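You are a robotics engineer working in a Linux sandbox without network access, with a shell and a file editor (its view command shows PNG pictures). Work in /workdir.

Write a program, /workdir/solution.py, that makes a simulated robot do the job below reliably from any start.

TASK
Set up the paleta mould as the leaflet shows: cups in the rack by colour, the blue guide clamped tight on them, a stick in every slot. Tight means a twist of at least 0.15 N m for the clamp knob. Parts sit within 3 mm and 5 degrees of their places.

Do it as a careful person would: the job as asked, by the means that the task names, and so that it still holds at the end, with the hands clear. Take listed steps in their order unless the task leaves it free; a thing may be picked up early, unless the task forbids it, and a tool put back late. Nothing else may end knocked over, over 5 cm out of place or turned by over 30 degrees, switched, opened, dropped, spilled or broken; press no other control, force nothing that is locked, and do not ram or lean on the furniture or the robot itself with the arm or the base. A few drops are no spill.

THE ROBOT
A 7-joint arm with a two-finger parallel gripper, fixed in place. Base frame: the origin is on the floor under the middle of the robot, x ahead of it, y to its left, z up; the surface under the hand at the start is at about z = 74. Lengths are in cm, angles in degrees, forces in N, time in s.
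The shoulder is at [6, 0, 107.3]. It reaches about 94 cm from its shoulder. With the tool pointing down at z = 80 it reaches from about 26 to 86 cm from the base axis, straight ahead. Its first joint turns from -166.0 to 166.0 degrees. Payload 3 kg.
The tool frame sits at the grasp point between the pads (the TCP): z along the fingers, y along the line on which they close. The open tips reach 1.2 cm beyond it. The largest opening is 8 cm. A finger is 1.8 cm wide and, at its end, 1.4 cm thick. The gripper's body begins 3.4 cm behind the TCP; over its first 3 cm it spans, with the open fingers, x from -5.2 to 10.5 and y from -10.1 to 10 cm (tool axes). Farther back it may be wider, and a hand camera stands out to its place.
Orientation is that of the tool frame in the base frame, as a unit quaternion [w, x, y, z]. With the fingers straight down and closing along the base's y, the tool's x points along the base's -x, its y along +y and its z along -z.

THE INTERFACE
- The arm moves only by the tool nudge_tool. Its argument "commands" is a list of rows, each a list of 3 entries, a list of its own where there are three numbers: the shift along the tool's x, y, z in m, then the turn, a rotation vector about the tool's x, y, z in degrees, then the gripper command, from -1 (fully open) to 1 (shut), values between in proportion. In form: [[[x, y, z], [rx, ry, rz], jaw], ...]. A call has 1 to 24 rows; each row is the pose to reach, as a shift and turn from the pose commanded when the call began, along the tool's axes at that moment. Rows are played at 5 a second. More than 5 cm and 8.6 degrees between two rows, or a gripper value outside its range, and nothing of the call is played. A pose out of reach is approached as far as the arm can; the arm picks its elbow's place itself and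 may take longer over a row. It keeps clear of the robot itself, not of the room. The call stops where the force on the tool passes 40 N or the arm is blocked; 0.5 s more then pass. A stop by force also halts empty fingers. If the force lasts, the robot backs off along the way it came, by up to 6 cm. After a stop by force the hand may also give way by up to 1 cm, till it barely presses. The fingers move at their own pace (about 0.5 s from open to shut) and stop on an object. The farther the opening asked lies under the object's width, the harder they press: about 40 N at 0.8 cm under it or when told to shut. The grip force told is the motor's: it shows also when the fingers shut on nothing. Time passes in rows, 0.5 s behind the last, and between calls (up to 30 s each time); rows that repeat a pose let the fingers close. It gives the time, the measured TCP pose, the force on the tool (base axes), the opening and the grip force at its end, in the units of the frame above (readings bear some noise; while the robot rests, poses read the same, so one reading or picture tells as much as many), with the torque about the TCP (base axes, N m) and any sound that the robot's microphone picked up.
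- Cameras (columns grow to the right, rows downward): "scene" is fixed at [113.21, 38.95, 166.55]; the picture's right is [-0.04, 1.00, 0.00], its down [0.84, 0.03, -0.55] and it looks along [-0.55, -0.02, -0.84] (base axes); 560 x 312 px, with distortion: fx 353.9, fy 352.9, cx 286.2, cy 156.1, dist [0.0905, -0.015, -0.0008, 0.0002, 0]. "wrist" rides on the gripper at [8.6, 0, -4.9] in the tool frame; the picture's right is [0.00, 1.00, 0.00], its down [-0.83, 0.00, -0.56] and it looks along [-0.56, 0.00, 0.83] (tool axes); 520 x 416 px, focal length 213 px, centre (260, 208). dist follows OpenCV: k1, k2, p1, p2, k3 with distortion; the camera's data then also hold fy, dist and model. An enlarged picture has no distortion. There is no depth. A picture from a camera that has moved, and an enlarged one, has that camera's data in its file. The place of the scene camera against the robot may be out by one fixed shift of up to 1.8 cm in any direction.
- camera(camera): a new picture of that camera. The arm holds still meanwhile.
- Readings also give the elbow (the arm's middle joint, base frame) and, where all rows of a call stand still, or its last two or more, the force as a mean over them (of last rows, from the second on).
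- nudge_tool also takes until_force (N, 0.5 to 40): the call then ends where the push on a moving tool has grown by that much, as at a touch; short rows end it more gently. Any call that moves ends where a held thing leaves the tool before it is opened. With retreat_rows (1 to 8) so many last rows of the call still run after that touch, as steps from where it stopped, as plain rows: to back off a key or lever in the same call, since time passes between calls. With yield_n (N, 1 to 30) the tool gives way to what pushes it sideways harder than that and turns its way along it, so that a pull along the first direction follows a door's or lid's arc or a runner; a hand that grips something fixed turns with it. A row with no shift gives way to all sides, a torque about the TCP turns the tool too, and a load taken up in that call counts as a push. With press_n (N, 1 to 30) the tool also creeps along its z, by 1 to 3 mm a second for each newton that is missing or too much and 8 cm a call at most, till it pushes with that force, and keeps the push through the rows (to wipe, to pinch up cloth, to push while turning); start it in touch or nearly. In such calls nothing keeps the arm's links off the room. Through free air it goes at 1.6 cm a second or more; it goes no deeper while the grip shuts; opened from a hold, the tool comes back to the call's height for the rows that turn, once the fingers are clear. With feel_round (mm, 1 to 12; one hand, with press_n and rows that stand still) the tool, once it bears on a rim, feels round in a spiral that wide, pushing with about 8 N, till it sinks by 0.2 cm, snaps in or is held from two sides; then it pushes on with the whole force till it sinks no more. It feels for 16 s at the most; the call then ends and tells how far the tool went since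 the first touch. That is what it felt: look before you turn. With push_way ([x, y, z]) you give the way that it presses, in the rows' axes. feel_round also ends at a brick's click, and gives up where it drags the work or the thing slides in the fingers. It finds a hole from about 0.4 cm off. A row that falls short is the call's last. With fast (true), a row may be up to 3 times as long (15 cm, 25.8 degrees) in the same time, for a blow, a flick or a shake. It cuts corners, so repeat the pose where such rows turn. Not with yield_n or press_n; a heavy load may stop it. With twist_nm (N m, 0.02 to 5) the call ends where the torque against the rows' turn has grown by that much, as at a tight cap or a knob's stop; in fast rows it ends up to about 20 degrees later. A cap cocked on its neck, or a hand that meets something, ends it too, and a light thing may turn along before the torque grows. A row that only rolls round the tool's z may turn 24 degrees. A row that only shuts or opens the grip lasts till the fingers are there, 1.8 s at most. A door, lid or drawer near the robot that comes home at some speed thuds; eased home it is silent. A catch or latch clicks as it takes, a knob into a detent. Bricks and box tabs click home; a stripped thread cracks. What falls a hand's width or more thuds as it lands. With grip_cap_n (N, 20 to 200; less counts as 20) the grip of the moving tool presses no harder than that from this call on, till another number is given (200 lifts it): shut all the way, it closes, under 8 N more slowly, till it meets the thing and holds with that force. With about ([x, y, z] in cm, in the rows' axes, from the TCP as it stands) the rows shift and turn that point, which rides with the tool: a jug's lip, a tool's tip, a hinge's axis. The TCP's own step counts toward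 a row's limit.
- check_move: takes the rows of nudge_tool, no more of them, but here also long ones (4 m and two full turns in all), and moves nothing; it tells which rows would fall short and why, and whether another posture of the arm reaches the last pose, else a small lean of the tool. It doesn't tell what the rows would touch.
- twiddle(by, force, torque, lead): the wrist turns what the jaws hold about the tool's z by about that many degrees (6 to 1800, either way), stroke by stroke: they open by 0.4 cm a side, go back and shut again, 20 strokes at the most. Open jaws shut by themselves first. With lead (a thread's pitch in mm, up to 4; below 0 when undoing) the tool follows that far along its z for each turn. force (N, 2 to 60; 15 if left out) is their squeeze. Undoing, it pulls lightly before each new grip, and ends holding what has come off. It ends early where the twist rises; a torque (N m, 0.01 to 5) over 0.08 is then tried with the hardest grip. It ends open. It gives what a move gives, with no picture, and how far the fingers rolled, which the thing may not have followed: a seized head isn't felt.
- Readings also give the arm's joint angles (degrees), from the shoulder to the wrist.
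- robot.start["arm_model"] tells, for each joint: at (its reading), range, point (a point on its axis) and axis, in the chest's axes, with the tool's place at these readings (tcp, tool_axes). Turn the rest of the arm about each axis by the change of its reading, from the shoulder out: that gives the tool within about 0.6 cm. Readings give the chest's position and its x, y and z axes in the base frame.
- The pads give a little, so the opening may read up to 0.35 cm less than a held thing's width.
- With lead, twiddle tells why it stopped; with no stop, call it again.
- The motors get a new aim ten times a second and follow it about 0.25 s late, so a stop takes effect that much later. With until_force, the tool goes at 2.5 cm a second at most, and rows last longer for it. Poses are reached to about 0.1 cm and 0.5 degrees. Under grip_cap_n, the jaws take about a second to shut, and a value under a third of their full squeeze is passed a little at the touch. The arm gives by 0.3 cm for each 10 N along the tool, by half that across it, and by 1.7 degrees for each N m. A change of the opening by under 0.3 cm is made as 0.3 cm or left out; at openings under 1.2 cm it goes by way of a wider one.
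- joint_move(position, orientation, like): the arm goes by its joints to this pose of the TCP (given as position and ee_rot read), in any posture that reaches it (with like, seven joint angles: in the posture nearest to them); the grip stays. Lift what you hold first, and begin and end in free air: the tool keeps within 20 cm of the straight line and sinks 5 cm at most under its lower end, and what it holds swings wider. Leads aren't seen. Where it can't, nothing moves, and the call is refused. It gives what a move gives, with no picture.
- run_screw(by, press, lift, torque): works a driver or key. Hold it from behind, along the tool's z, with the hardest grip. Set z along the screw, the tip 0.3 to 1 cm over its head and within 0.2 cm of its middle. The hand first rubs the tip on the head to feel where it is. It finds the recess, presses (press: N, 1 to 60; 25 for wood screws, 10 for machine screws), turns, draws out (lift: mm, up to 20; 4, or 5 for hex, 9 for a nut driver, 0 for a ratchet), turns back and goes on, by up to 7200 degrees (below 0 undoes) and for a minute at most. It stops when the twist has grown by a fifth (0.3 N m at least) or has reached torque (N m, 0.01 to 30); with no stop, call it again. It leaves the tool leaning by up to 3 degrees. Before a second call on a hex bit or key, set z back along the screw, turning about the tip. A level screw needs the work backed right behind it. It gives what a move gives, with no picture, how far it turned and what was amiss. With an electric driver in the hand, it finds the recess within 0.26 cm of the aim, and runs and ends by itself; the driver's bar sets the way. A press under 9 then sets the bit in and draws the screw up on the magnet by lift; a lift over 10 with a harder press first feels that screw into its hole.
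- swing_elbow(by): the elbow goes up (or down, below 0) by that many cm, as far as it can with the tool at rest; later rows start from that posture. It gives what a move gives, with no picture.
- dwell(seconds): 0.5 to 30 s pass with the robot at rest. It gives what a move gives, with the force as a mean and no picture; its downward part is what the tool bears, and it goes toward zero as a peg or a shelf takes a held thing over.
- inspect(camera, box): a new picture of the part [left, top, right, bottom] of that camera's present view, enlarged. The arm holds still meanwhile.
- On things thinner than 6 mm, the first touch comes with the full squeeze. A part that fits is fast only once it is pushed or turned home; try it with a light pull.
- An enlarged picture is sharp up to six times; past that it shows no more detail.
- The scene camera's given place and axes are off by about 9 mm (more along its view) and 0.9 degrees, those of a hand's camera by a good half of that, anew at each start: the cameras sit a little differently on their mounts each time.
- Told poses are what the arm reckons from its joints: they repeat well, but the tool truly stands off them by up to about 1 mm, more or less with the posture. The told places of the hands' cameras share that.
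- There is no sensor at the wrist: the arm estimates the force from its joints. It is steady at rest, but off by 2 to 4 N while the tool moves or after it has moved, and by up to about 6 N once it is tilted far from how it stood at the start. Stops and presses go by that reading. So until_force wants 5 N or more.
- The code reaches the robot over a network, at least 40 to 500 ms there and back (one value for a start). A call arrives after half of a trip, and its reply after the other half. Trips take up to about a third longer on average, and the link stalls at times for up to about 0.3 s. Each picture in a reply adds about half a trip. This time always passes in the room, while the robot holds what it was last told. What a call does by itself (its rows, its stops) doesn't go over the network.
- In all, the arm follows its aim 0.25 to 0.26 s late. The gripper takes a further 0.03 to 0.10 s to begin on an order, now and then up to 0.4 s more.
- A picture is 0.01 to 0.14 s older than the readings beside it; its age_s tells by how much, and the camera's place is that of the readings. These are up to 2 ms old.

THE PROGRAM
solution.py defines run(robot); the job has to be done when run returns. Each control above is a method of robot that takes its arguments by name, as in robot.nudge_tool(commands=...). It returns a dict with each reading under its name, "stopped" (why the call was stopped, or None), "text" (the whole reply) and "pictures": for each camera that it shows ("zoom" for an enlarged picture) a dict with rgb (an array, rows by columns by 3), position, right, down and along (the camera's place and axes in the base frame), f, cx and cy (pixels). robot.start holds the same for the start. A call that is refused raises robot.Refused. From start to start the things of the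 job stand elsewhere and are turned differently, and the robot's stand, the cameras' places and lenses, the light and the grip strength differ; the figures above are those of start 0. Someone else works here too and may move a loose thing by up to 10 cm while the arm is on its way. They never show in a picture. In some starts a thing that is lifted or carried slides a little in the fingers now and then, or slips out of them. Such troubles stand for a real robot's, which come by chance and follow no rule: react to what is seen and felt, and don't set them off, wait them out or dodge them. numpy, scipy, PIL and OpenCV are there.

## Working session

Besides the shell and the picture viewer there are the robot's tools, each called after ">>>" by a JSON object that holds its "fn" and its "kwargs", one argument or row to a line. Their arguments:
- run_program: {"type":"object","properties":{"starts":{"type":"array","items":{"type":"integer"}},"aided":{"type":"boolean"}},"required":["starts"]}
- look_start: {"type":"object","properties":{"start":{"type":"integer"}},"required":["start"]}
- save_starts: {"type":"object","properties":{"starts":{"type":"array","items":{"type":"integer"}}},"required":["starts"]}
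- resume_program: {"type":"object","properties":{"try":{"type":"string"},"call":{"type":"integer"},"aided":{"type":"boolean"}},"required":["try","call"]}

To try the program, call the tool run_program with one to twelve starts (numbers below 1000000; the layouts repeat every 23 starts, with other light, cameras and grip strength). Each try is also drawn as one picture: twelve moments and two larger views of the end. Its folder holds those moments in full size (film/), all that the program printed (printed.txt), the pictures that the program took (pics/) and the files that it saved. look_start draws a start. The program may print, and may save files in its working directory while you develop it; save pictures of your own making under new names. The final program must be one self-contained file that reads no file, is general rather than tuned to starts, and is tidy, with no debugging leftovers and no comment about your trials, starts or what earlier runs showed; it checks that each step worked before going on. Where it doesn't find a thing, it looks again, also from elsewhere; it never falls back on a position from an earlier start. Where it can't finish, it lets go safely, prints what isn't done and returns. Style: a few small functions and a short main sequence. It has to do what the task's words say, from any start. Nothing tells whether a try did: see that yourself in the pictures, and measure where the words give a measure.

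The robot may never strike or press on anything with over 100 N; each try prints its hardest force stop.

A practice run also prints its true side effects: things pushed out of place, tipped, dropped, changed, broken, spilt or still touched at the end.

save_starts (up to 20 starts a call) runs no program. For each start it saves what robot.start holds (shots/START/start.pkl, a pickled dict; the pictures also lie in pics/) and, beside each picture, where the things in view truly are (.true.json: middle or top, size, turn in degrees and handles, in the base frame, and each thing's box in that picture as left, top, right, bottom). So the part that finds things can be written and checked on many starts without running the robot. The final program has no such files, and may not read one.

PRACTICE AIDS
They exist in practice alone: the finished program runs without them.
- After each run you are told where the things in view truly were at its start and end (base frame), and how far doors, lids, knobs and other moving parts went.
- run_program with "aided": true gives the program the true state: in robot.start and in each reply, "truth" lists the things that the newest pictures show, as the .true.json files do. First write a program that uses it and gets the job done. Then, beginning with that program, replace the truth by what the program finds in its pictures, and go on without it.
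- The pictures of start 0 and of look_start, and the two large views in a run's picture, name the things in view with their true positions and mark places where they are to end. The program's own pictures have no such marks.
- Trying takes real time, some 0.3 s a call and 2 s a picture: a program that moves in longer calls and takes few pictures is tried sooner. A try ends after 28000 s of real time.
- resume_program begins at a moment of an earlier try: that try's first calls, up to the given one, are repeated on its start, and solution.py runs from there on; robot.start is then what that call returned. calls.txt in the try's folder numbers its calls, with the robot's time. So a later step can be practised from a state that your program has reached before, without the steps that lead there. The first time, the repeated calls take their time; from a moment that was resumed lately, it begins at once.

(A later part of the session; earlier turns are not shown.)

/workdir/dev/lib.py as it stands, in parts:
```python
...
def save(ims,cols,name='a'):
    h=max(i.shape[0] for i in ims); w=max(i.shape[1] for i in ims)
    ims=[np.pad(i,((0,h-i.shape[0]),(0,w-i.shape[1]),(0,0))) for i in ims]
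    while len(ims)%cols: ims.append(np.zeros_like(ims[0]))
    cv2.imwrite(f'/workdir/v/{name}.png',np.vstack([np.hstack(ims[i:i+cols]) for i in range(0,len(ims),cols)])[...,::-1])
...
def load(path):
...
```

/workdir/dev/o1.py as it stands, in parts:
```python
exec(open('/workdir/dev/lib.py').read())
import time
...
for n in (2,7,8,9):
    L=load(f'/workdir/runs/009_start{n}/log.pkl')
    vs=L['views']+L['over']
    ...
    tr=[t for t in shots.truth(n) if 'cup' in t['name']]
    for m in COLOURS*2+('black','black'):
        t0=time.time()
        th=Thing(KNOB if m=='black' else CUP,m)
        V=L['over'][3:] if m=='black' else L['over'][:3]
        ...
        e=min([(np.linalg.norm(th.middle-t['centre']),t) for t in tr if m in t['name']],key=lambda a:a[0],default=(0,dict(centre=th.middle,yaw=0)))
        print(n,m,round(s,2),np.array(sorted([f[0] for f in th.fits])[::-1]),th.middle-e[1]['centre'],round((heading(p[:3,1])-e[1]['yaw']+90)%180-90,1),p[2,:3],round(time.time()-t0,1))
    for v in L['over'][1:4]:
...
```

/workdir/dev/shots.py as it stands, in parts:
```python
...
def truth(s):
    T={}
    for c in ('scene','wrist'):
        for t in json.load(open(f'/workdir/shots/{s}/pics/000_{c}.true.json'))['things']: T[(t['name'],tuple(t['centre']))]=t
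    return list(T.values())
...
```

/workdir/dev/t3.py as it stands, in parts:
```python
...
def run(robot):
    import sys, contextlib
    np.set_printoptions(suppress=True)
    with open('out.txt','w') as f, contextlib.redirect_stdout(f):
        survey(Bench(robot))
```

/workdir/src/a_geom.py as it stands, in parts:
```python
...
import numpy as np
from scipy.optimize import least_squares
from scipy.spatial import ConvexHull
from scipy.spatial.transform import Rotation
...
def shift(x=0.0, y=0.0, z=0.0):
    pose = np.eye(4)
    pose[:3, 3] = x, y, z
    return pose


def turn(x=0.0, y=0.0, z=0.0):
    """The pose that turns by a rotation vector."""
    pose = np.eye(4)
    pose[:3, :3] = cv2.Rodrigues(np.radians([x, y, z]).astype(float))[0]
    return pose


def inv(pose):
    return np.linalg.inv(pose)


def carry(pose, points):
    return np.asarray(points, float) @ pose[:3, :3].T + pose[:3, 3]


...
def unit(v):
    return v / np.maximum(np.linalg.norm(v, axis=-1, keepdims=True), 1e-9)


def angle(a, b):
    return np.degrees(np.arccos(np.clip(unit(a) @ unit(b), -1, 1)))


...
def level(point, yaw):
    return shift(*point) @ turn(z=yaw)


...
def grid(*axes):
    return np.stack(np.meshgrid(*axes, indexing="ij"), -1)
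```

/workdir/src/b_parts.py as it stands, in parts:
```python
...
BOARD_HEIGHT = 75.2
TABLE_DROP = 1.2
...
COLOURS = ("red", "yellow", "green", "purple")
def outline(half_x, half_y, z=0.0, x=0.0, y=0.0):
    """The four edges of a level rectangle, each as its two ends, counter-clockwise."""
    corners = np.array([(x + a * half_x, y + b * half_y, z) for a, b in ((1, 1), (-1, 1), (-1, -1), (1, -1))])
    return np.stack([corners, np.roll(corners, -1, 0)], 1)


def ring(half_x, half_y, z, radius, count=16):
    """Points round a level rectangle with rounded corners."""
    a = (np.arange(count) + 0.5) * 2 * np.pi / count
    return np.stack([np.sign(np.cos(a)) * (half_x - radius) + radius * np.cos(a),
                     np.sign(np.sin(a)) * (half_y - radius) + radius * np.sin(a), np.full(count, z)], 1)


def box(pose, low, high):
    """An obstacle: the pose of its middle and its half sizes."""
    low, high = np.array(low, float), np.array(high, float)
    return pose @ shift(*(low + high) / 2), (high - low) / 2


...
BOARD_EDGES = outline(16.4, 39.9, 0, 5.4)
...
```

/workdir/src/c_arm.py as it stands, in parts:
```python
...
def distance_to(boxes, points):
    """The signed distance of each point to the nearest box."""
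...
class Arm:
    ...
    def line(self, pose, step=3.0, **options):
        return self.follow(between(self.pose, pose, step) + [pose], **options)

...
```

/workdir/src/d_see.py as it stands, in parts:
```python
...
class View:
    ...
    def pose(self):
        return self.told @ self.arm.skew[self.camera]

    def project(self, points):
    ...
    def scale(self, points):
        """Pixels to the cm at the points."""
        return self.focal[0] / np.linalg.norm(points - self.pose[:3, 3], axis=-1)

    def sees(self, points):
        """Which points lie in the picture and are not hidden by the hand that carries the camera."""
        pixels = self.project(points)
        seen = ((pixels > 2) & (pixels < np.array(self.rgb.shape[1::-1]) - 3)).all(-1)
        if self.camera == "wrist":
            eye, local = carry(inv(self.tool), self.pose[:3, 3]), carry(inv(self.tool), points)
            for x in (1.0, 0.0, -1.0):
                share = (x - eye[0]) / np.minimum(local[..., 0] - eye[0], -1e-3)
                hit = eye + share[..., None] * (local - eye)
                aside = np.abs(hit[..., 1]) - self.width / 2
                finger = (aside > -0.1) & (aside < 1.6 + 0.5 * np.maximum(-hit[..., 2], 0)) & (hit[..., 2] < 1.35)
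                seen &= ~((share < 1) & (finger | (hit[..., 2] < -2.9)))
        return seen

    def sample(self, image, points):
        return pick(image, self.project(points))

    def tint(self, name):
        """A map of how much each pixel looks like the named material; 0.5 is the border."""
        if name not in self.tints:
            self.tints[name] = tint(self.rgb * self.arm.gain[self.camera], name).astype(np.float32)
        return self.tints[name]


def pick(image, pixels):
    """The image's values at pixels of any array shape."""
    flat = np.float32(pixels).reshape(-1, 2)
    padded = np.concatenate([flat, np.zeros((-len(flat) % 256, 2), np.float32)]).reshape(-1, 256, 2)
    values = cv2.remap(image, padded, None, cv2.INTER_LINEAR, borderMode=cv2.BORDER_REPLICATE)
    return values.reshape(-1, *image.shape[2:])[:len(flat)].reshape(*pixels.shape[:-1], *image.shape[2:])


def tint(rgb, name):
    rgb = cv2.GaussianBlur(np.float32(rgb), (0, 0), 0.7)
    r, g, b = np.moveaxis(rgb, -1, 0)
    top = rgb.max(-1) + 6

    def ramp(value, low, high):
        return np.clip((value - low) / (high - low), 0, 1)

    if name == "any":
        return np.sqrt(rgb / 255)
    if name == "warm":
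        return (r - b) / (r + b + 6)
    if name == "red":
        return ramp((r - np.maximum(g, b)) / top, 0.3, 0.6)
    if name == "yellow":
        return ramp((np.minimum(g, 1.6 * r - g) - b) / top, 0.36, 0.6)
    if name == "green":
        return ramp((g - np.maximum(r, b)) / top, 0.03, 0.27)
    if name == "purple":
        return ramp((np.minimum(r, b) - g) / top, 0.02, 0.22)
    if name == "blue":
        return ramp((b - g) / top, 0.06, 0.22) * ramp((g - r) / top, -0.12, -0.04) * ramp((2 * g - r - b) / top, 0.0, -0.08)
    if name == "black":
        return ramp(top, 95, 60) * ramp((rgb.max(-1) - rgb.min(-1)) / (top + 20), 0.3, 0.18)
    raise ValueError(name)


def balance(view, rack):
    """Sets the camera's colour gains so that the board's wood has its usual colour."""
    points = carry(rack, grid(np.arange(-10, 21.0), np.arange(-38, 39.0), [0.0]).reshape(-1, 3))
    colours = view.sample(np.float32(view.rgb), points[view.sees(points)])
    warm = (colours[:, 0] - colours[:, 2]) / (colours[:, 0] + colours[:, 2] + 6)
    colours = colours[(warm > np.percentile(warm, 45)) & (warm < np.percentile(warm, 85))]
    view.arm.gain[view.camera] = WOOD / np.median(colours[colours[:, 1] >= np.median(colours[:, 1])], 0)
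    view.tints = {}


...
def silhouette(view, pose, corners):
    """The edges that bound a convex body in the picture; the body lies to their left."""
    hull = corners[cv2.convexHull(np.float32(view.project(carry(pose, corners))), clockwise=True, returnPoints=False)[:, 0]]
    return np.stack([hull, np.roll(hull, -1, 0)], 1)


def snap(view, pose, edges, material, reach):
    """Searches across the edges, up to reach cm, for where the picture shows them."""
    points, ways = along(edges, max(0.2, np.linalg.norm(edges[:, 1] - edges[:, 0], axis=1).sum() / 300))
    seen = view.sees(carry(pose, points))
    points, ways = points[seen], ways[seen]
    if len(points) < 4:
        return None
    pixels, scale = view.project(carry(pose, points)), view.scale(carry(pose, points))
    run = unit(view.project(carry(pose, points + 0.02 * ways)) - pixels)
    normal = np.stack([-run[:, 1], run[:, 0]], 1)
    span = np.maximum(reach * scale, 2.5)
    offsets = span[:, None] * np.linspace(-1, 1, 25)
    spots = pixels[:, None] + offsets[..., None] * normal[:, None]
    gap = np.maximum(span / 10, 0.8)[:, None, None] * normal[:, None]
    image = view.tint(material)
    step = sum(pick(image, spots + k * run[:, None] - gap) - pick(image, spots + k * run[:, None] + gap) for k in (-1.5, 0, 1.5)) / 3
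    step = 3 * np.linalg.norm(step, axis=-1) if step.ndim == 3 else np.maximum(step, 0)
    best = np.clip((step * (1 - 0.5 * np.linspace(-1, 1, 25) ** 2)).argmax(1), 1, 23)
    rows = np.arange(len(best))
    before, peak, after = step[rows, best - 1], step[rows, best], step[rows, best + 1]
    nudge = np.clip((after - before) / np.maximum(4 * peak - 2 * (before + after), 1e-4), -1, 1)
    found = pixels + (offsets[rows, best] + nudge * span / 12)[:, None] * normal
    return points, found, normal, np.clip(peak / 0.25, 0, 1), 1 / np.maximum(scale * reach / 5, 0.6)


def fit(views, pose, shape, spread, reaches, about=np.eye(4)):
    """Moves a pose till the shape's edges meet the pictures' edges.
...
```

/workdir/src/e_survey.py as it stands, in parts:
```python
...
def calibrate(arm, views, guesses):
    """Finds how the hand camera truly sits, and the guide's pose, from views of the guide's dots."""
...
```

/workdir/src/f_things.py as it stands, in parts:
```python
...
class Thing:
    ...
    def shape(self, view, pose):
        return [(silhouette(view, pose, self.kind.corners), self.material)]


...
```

View /workdir/v/a.png

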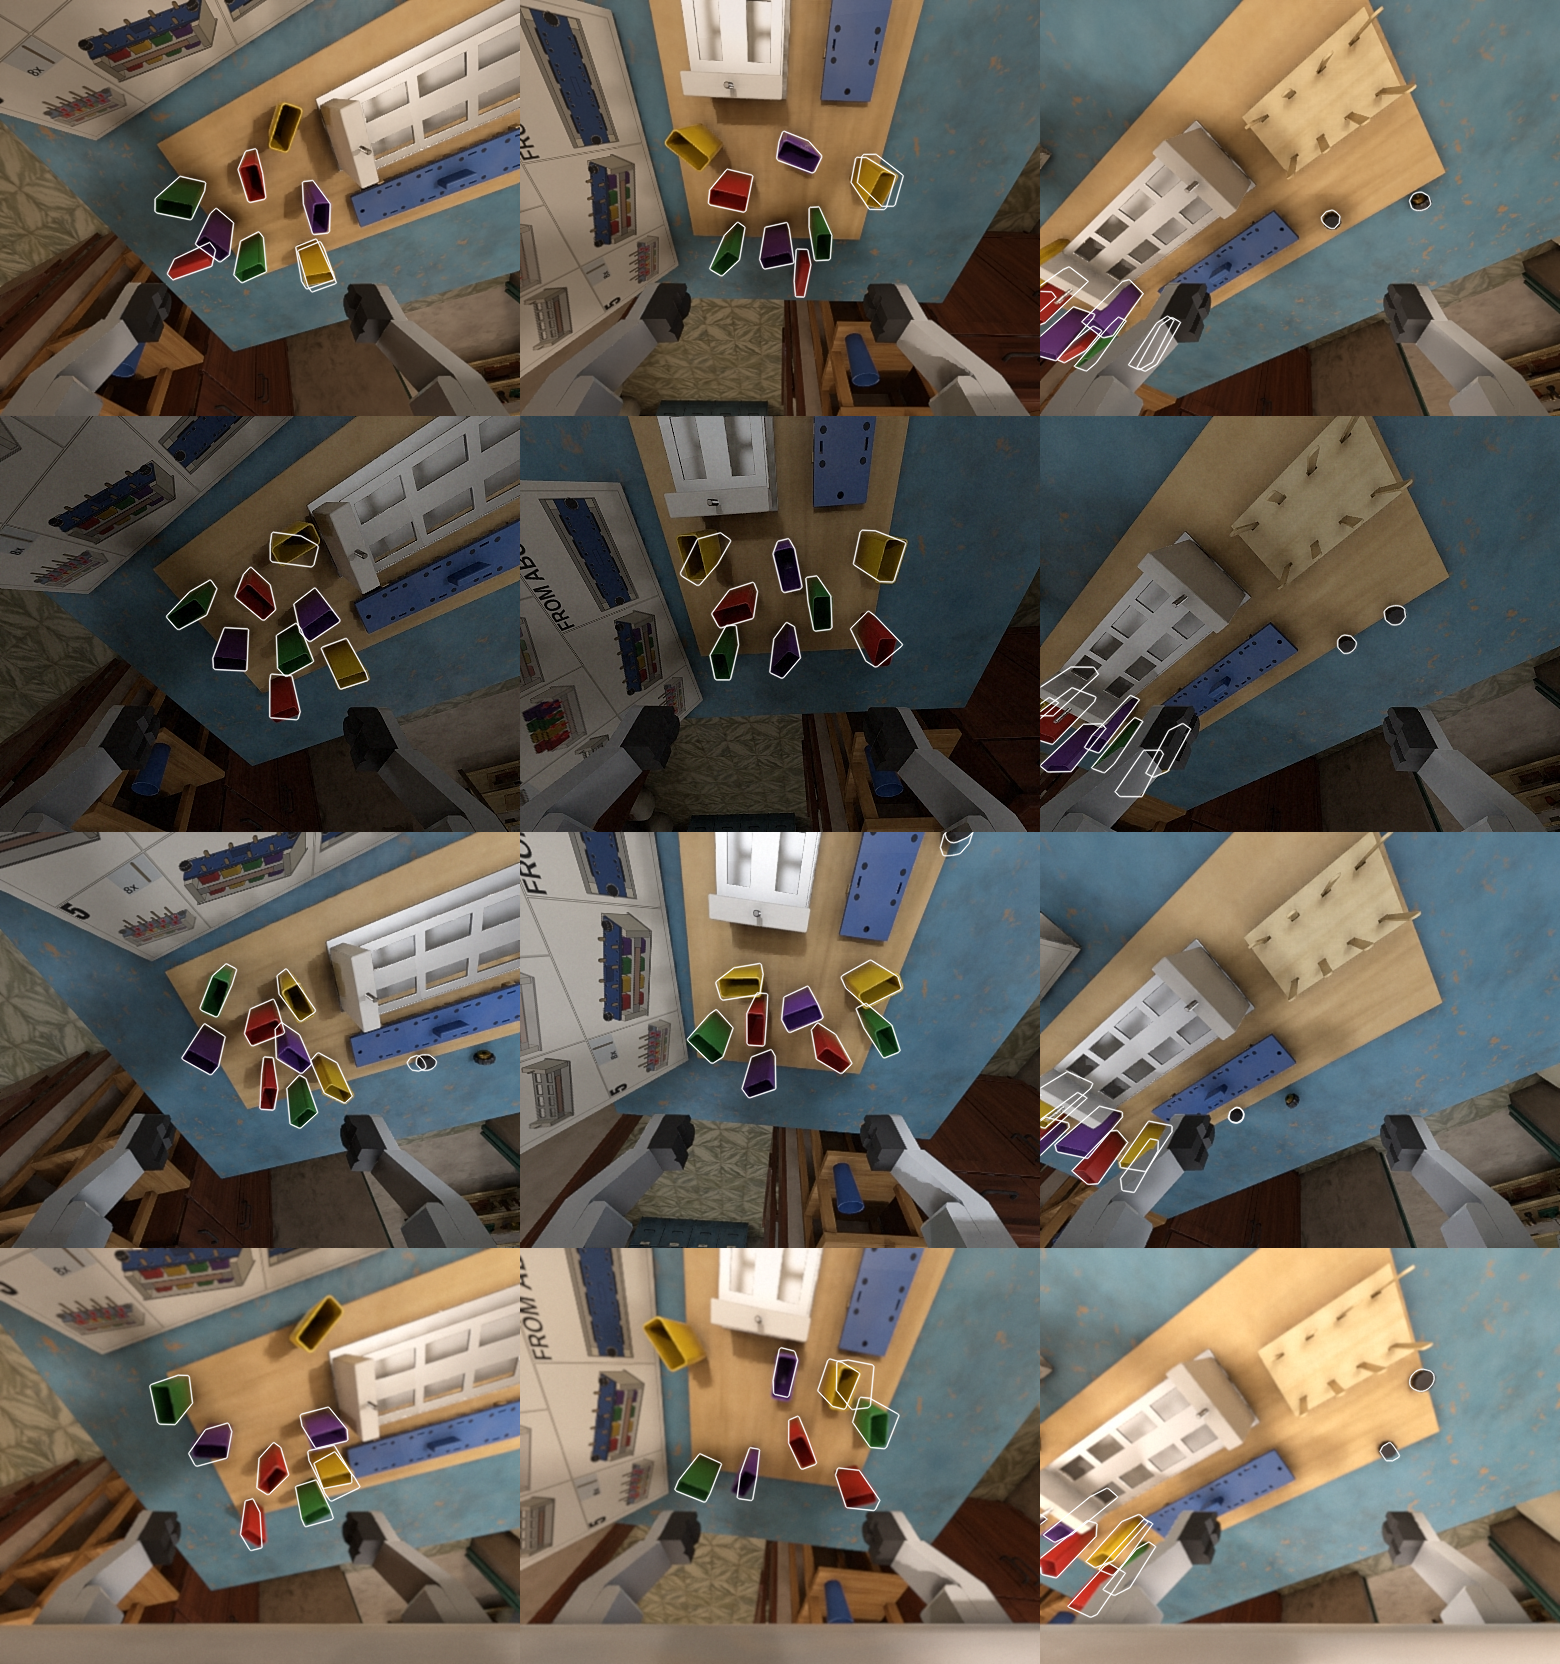

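```bash
cd /workdir && cat > dev/o2.py <<'E'
exec(open('/workdir/dev/lib.py').read())
def true_cup(t):
    if t['tilt']>1: return None
    return level(np.array(t['centre'])-[0,0,4.4],t['yaw']-90)
ims=[];pl=[]
C=dict(red=(255,0,0),yellow=(255,220,0),green=(0,200,0),purple=(200,0,255))
for n in (2,7,8,9):
    L=load(f'/workdir/runs/009_start{n}/log.pkl')
    vs=L['views']+L['over']
    g=calibrate(L['arm'],vs,[L['guide']]*len(vs)); rack=g@shift(-14,0,-2)
    tr=[t for t in shots.truth(n) if 'cup' in t['name']]
    print(L['gain'])
    P=np.zeros((500,500,3),np.uint8)
    for v in L['over'][:3]:
        rgb=cv2.GaussianBlur(np.float32(v.rgb*L['gain']['wrist']),(0,0),.7)
        lab=np.zeros(rgb.shape[:2],np.uint8)
        cv2.fillConvexPoly(lab,np.int32(v.project(carry(rack,BOARD_EDGES[:,0]*[1,0,1]+np.array([0,1,0])*np.array([-16,-16,-39,-39])[:,None]))),1)
        for t in sorted(tr,key=lambda t:-np.linalg.norm(t['centre']-v.pose[:3,3])):
            p=true_cup(t)
            if p is None: continue
            h=cv2.convexHull(np.int32(v.project(carry(p,CUP.corners)).round()))
            cv2.fillConvexPoly(lab,h,2+COLOURS.index(t['name'].split()[0])); cv2.polylines(lab,[h],True,0,5)
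        for k,c in enumerate([(130,130,130)]+list(C.values())):
            q=rgb[lab==k+1]; s=q.sum(1)+10
            xy=np.stack([(q[:,0]-q[:,1])/s,(q[:,1]-q[:,2])/s],1)
            ij=np.clip((xy*[350,-500]+[200,320]).astype(int),0,499)
            P[ij[:,1],ij[:,0]]=c
    for a in np.arange(-.5,.9,.1):
        cv2.line(P,(int(a*350+200),316),(int(a*350+200),324),(255,255,255)); cv2.line(P,(196,int(320-a*500)),(204,int(320-a*500)),(255,255,255))
    v=L['over'][1]
    T=np.uint8(np.clip(sum(v.tint(k)[...,None]*np.array(c) for k,c in C.items())+v.tint('black')[...,None]*np.array([0,200,255]),0,255))
    ims+= [P,np.uint8(np.clip(v.rgb*L['gain']['wrist'],0,255)),T]
save(ims,3)
E
python3 dev/o2.py
```

```text
{'wrist': array([0.98, 1.03, 1.12]), 'scene': array([0.9 , 0.9 , 0.95])}
{'wrist': array([1.79, 1.77, 1.81]), 'scene': array([0.93, 0.89, 0.9 ])}
{'wrist': array([0.93, 0.89, 0.84]), 'scene': array([0.98, 0.94, 0.91])}
{'wrist': array([0.8 , 0.82, 0.86]), 'scene': array([0.79, 0.86, 0.97])}
```

View /workdir/v/a.png

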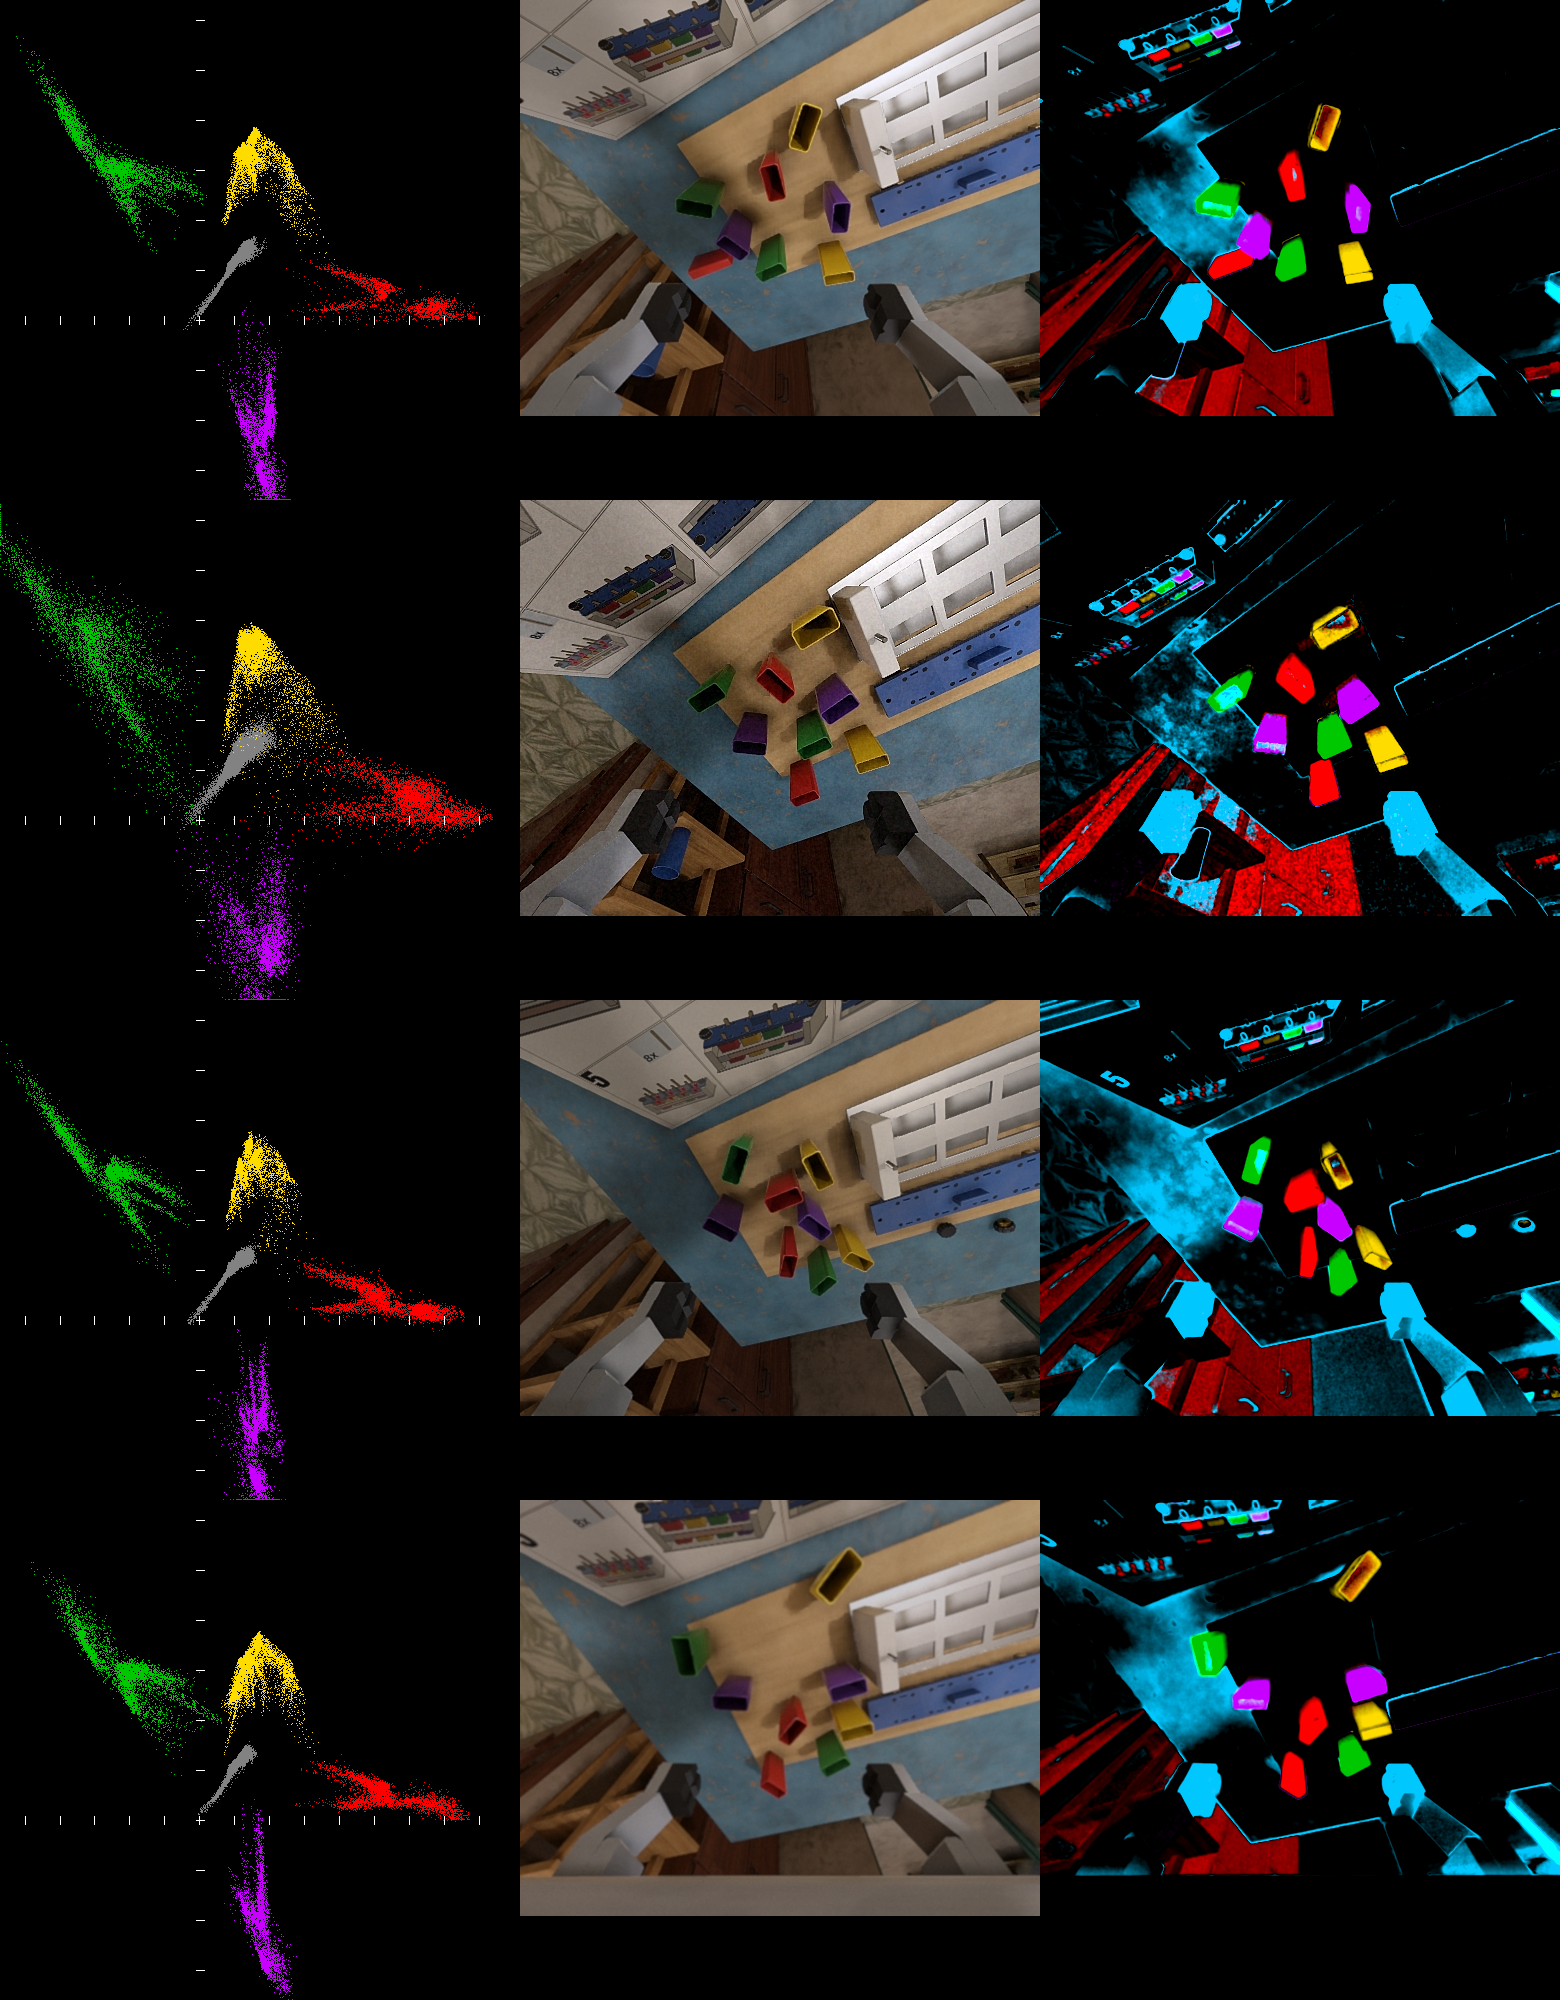

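```bash
cd /workdir && python3 - <<'E'
s=open('src/a_geom.py').read()
s=s.replace("from scipy.optimize import least_squares\n","from scipy.ndimage import binary_fill_holes\nfrom scipy.optimize import least_squares\n")
open('src/a_geom.py','w').write(s)
s=open('src/d_see.py').read()
a=s.index('def tint(rgb, name):'); b=s.index('def balance(')
s=s[:a]+'''def ramp(value, low, high):
    return np.clip((value - low) / (high - low), 0, 1)


def tints(rgb):
    """For each material, a map of how much each pixel looks like it."""
    rgb = cv2.GaussianBlur(np.float32(rgb), (0, 0), 0.7)
    r, g, b = np.moveaxis(rgb, -1, 0)
    total = r + g + b + 10
    u, v = (r - g) / total, (g - b) / total
    maps = {"red": ramp(u, 0.2, 0.34) * ramp(v, 0.19, 0.12),
            "yellow": ramp(v - 0.35 * u, 0.115, 0.19) * ramp(u, -0.02, 0.04),
            "green": ramp(np.minimum(-u, v), 0.02, 0.1),
            "purple": ramp(np.minimum(1.5 * u, -v), 0.02, 0.12),
            "brass": ramp(v + 0.5 * u, 0.2, 0.27) * ramp(u, 0.0, 0.05),
            "black": ramp(total, 330, 200) * ramp(u + v, -0.085, -0.04) * ramp(u + v, 0.2, 0.13),
            "blue": ramp(-v, 0.03, 0.1) * ramp(u, 0.05, 0.02) * ramp(u - v, 0.0, 0.035),
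            "warm": (r - b) / (r + b + 6),
            "any": np.sqrt(rgb / 255)}
    hollows = {name: binary_fill_holes(maps[name] > 0.5) & (maps[name] <= 0.5) for name in COLOURS}
    for name in COLOURS:
        maps[name][np.any(list(hollows.values()), 0)] = 0
        maps[name][hollows[name]] = 1
    maps["cup"] = np.max([maps[name] for name in COLOURS], 0)
    maps["knob"] = np.maximum(maps["black"] * (1 - maps["cup"]), maps["brass"])
    return maps


'''+s[b:]
s=s.replace('''        if name not in self.tints:
            self.tints[name] = tint(self.rgb * self.arm.gain[self.camera], name).astype(np.float32)
''','''        self.tints = self.tints or tints(self.rgb * self.arm.gain[self.camera])
''')
s=s.replace('''    image = view.tint(material)
    step = sum(pick(image, spots + k * run[:, None] - gap) - pick(image, spots + k * run[:, None] + gap) for k in (-1.5, 0, 1.5)) / 3
    step = 3 * np.linalg.norm(step, axis=-1) if step.ndim == 3 else np.maximum(step, 0)
''','''
    def drop(image, gap):
        return np.mean([pick(image, spots + k * run[:, None] - gap) - pick(image, spots + k * run[:, None] + gap) for k in (-1.5, 0, 1.5)], 0)

    step = 3 * np.linalg.norm(drop(view.tint("any"), gap), axis=-1)
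    if material == "warm":
        step = np.maximum(drop(view.tint(material), gap), 0)
    elif material != "any":
        step = np.sqrt(step) * np.maximum(drop(view.tint(material), 2 * gap), 0)
''')
s=s.replace('''seen &= ~((share < 1) & (finger | (hit[..., 2] < -2.9)))''','''seen &= ~((share < 1) & (finger | (hit[..., 2] < -2.6)))''')
open('src/d_see.py','w').write(s)
s=open('src/b_parts.py').read()
s=s.replace('''def box(pose''','''def loop(points):
    return np.stack([points, np.roll(points, -1, 0)], 1)


def box(pose''')
s=s.replace('''    corners = np.array([(x + a * half_x, y + b * half_y, z) for a, b in ((1, 1), (-1, 1), (-1, -1), (1, -1))])
    return np.stack([corners, np.roll(corners, -1, 0)], 1)''','''    return loop(np.array([(x + a * half_x, y + b * half_y, z) for a, b in ((1, 1), (-1, 1), (-1, -1), (1, -1))]))''')
open('src/b_parts.py','w').write(s)
s=open('src/d_see.py').read()
s=s.replace('''    hull = corners[cv2.convexHull(np.float32(view.project(carry(pose, corners))), clockwise=True, returnPoints=False)[:, 0]]
    return np.stack([hull, np.roll(hull, -1, 0)], 1)''','''    return loop(corners[cv2.convexHull(np.float32(view.project(carry(pose, corners))), clockwise=True, returnPoints=False)[:, 0]])''')
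open('src/d_see.py','w').write(s)
E
cat > src/f_things.py <<'E'


# ---------------------------------------------------------------- loose parts

class Kind:
    """A kind of part: its convex bodies, the ways it can lie and how many sides it has that look alike."""

    def __init__(self, bodies, rests, sides, cell, mouth=None):
        self.bodies, self.sides, self.mouth = bodies, sides, mouth
        self.corners = np.concatenate([corners for corners, _ in bodies])
        self.low, self.high = self.corners.min(0), self.corners.max(0)
        self.middle = (self.low + self.high) / 2
        self.faces = ConvexHull(self.corners).equations
        points = self.middle + grid(*[np.arange(-k, k + 1) * cell for k in ((self.high - self.middle) / cell + 2).astype(int)]).reshape(-1, 3)
        depth = self.depth(points)
        self.inside, self.shell = points[depth > 0.2], points[(depth < -0.4) & (depth > -0.4 - cell)]
        self.balls = np.concatenate([np.column_stack([points, depth])[depth > 0.2][::2], np.pad(self.corners[::2], ((0, 0), (0, 1)))])
        self.rests = [shift(*-carry(rest, self.middle)[:2], -carry(rest, self.corners)[:, 2].min()) @ rest for rest in rests]

    def depth(self, points):
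        """How far inside the part the points lie."""
        return -(points @ self.faces[:, :3].T + self.faces[:, 3]).max(-1)


def lathe(*profile):
    return np.concatenate([ring(radius, radius, z, radius, 24) for radius, z in profile])


CUP = Kind([(np.concatenate([ring(0.97, 2.27, 0, 0.3), ring(1.25, 2.55, 8.8, 0.4)]), None)],
           [turn(), turn(y=91.8), turn(x=91.8), turn(x=180)], 2, 0.8, loop(ring(1.1, 2.4, 8.8, 0.25)))
KNOB = Kind([(lathe((1.3, 0.65), (1.42, 0.85), (1.42, 1.9), (1.25, 2.1)), "black"), (lathe((0.9, 0), (0.9, 0.65)), "brass")],
            [turn(), turn(y=90), turn(x=180)], 24, 0.5)


class Thing:
    """One loose part, and where it is thought to be."""

    def __init__(self, kind, material, pose=None):
        self.kind, self.material, self.pose = kind, material, pose
        self.in_hand, self.done = None, False

    @property
    def middle(self):
        return carry(self.pose, self.kind.middle)

    def bodies(self, view, pose):
        """Its bodies with their materials, the farthest from the camera first."""
        eye = carry(inv(pose), view.pose[:3, 3])
        return sorted([(corners, material or self.material) for corners, material in self.kind.bodies],
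                      key=lambda body: -np.linalg.norm(body[0].mean(0) - eye))

    def shape(self, view, pose):
        edges = [(silhouette(view, pose, corners), material) for corners, material in self.bodies(view, pose)]
        if self.kind.mouth is not None and angle(carry(inv(pose), view.pose[:3, 3]) - self.kind.high * Z, Z) < 75:
            edges.append((self.kind.mouth, "any"))
        return edges


def ground(boxes, points):
    """The height of the highest level top under each point."""
    height = np.zeros(points.shape[:-1])
    for pose, half in boxes:
        over = (np.abs((points - pose[:3, 3]) @ pose[:3, :2]) < half[:2]).all(-1)
        height = np.where(over & (pose[2, 2] > 0.99), np.maximum(height, pose[2, 3] + half[2]), height)
    return height


def evidence(view, material, points):
    """How much the picture shows the material at the points, and where no other cup is in the way."""
    value = view.sample(view.tint(material), points)
    return value, view.sees(points) & (view.sample(view.tint("cup"), points) - value < 0.5)


def agreement(views, thing, pose):
    """From 0 to 1, how well the thing's image at the pose covers its colours; None where no view can tell."""
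    middle, span = carry(pose, thing.kind.middle), np.linalg.norm(thing.kind.high - thing.kind.middle) + 1
    shared = total = 0.0
    for view in views:
        across = unit(np.cross(middle - view.pose[:3, 3], view.pose[:3, 1]))
        down = unit(np.cross(middle - view.pose[:3, 3], across))
        points = middle + grid(*[np.linspace(-span, span, 70)] * 2).reshape(-1, 2) @ [across, down]
        pixels, drawn, near = view.project(points), np.full(len(points), -1), False
        bodies = thing.bodies(view, pose)
        for i, (corners, _) in enumerate(bodies):
            sides = ConvexHull(view.project(carry(pose, corners)), qhull_options="QJ").equations
            outside = (pixels @ sides[:, :2].T + sides[:, 2]).max(1) / view.scale(middle)
            drawn, near = np.where(outside < 0, i, drawn), near | (outside < 0.6)
        open_ = near & evidence(view, thing.material, points)[1]
        if open_.sum() > 0.3 * near.sum():
            for i, (_, material) in enumerate(bodies):
                value, mask = view.sample(view.tint(material), points[open_]), drawn[open_] == i
                shared, total = shared + 2 * value[mask].sum(), total + value.sum() + mask.sum()
    return shared / total if total else None


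def settle(views, thing, pose, spread, reaches=(0.8, 0.5, 0.3, 0.2, 0.12)):
    """Fits a thing to the pictures, with the spread along the base's axes; gives a score and the pose."""
    about = inv(pose) @ shift(*carry(pose, thing.kind.middle))
    pose, _ = fit(views, pose, thing.shape, spread, reaches, about)
    return agreement(views, thing, pose) or 0.0, pose


def search(views, thing, floors, others, middle, half):
    """The score and the pose of the best way a thing could rest within half of the middle."""
    kind, cell = thing.kind, 0.5
    corner = np.array([*middle[:2] - half, BOARD_HEIGHT - TABLE_DROP + cell / 2])
    flat = corner + grid(*[np.arange(0, 2 * half, cell)] * 2, [0.0])[:, :, 0]
    floor = ground(floors, flat)
    space = flat[:, :, None] + np.arange(0, 14, cell)[:, None] * Z
    shown, seen = np.zeros((2, *space.shape[:-1]))
    for view in views:
        value, open_ = evidence(view, thing.material, space)
        shown, seen = shown + value * open_, seen + open_
    filled = (shown / np.maximum(seen, 2)) ** 3 * (space[..., 2] > floor[..., None])
    busy = filled > 0.05
    filled[busy] *= distance_to(others, space[busy]) > 0.5
    heap = cv2.GaussianBlur((filled * (space[..., 2] < floor[..., None] + kind.high.max())).sum(2), (0, 0), 2)
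    peaks = np.argwhere((heap == cv2.dilate(heap, np.ones((9, 9)))) & (heap > 0.2))
    guesses = []
    for peak, rest in itertools.product(peaks[np.argsort(-heap[tuple(peaks.T)])[:5]], kind.rests):
        spots = tuple(np.clip(peak + grid(*[np.arange(-5, 6)] * 2).reshape(-1, 2), 0, len(flat) - 1).T)
        spots = np.column_stack([flat[spots][:, :2], floor[spots]])
        for yaw in np.arange(0, 360 / kind.sides if abs(rest[2, 2]) > 0.9 else 360, 30):
            scores = 0
            for points, sign in ((kind.inside, 1), (kind.shell[::3], -1)):
                cells = np.round((spots[:, None] + carry(turn(z=yaw) @ rest, points) - corner) / cell).astype(int)
                scores = scores + sign * filled[tuple(np.moveaxis(np.clip(cells, 0, np.array(filled.shape) - 1), -1, 0))].mean(-1)
            guesses.append((scores.max(), level(spots[scores.argmax()], yaw) @ rest))
    guesses.sort(key=lambda guess: -guess[0])
    fits = [settle(views, thing, pose, (1, 1, 0.05, 0, 0, 20)) for score, pose in guesses[:14] if score > 0.55 * guesses[0][0]]
    thing.fits = fits
    return max(fits, key=lambda found: found[0], default=(0.0, None))
E
sed -i "s/('black','black')/('knob','knob')/; s/m=='black'/m=='knob'/g; s/sorted(\[f\[0\] for f in th.fits\])\[::-1\]/max([f[0] for f in th.fits if f[1][2,:3]@p[2,:3]<.9]+[0])/" dev/o1.py && python3 dev/o1.py
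```

```text
2 red 0.93 0.91430901408919 [ 0.12 -0.1  -0.11] -1.7 [0. 0. 1.] 1.0
2 yellow 0.94 0.930676871381397 [ 0.2  -0.   -0.13] -2.2 [0. 0. 1.] 1.0
2 green 0.93 0.8869996650014483 [ 0.14 -0.09 -0.16] 0.0 [0. 0. 1.] 1.0
2 purple 0.91 0.871654333782314 [ 0.19 -0.09 -0.1 ] 0.9 [0. 0. 1.] 1.0
2 red 0.91 0.7947378137662159 [-0.   -0.17  0.16] 2.8 [-0.    1.   -0.03] 1.0
2 yellow 0.94 0.895575045085133 [ 0.25 -0.04 -0.06] 0.9 [0. 0. 1.] 1.0
2 green 0.92 0.8869996650014483 [ 0.12 -0.1  -0.12] 1.9 [0. 0. 1.] 0.9
2 purple 0.91 0.871654333782314 [ 0.18  0.08 -0.09] -3.0 [0. 0. 1.] 0.9
2 knob 0.76 0.7388957974483646 [0. 0. 0.] -37.0 [-1. -0.  0.] 0.5
2 knob 0.62 0.5655990905762768 [0. 0. 0.] -49.6 [-1. -0.  0.] 0.5
7 red 0.95 0.9318922566123167 [-0.04 -0.04 -0.2 ] 4.5 [0. 0. 1.] 1.1
7 yellow 0.95 0.9342070170738487 [ 0.01 -0.04 -0.24] 0.4 [0. 0. 1.] 1.0
7 green 0.93 0.9027437411929181 [-0.05 -0.07 -0.19] 2.6 [0. 0. 1.] 0.9
7 purple 0.92 0.8845819814303617 [-0.04 -0.08 -0.18] -1.0 [0. 0. 1.] 0.9
7 red 0.93 0.8745754633606444 [-0.05 -0.04 -0.16] 3.1 [0. 0. 1.] 1.0
7 yellow 0.9 0.8482878553945915 [-0.04 -0.01 -0.16] -0.2 [0. 0. 1.] 1.0
7 green 0.93 0.8767928545697985 [-0.01 -0.09 -0.21] -0.4 [0. 0. 1.] 0.9
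7 purple 0.91 0.8845819814303617 [-0.03 -0.06 -0.19] 1.4 [0. 0. 1.] 1.0
7 knob 0.77 0 [0. 0. 0.] -89.5 [-1.  0.  0.] 0.6
7 knob 0.77 0.7700030926790821 [0. 0. 0.] -78.8 [-1. -0.  0.] 0.5
8 red 0.93 0.8956396702260664 [-0.07 -0.03 -0.06] 3.1 [0. 0. 1.] 0.9
8 yellow 0.93 0.9009357367969264 [-0.01 -0.15 -0.04] 0.3 [0. 0. 1.] 0.9
8 green 0.92 0.8903662423154509 [-0.18 -0.15 -0.04] 2.7 [0. 0. 1.] 0.9
8 purple 0.92 0.8774614375889609 [-0.05 -0.08 -0.06] 2.4 [0. 0. 1.] 0.9
8 red 0.92 0.8600402545636048 [-0.1   0.   -0.03] -1.5 [0. 0. 1.] 0.9
8 yellow 0.92 0.9009357367969264 [-0.04 -0.23 -0.05] -1.8 [0. 0. 1.] 1.0
8 green 0.91 0.8550787577720702 [-0.07 -0.04 -0.03] -4.2 [0. 0. 1.] 1.0
8 purple 0.9 0.8774614375889609 [-0.1  -0.07 -0.05] -1.2 [0. 0. 1.] 0.9
8 knob 0.82 0.792984473581081 [0. 0. 0.] 83.7 [0. 0. 1.] 0.6
8 knob 0.65 0.6150296074947615 [0. 0. 0.] -88.5 [0. 0. 1.] 0.6
9 red 0.92 0.9033625699098276 [ 0.17  0.22 -0.05] -7.4 [0. 0. 1.] 1.0
9 yellow 0.91 0.8871457927951373 [ 0.07  0.03 -0.06] -7.1 [0. 0. 1.] 0.9
9 green 0.93 0.8787818671225632 [ 0.11 -0.05 -0.14] 0.3 [0. 0. 1.] 0.9
9 purple 0.89 0.85351469575119 [-0.02  0.07 -0.06] -4.1 [0. 0. 1.] 0.9
9 red 0.91 0.8959219616238765 [ 0.25 -0.06 -0.07] -5.3 [0. 0. 1.] 0.9
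9 yellow 0.9 0.8871457927951373 [-0.01  0.1  -0.04] -6.0 [0. 0. 1.] 1.0
9 green 0.89 0.8614819719274295 [ 0.05 -0.04 -0.07] 6.6 [0. 0. 1.] 1.0
9 purple 0.86 0.8429370536493864 [-0.    0.06 -0.06] 5.5 [0. 0. 1.] 1.0
9 knob 0.8 0.7844917622075613 [0. 0. 0.] -87.0 [0. 0. 1.] 0.6
9 knob 0.82 0.799935417510257 [0. 0. 0.] 26.8 [-1. -0.  0.] 0.5
```

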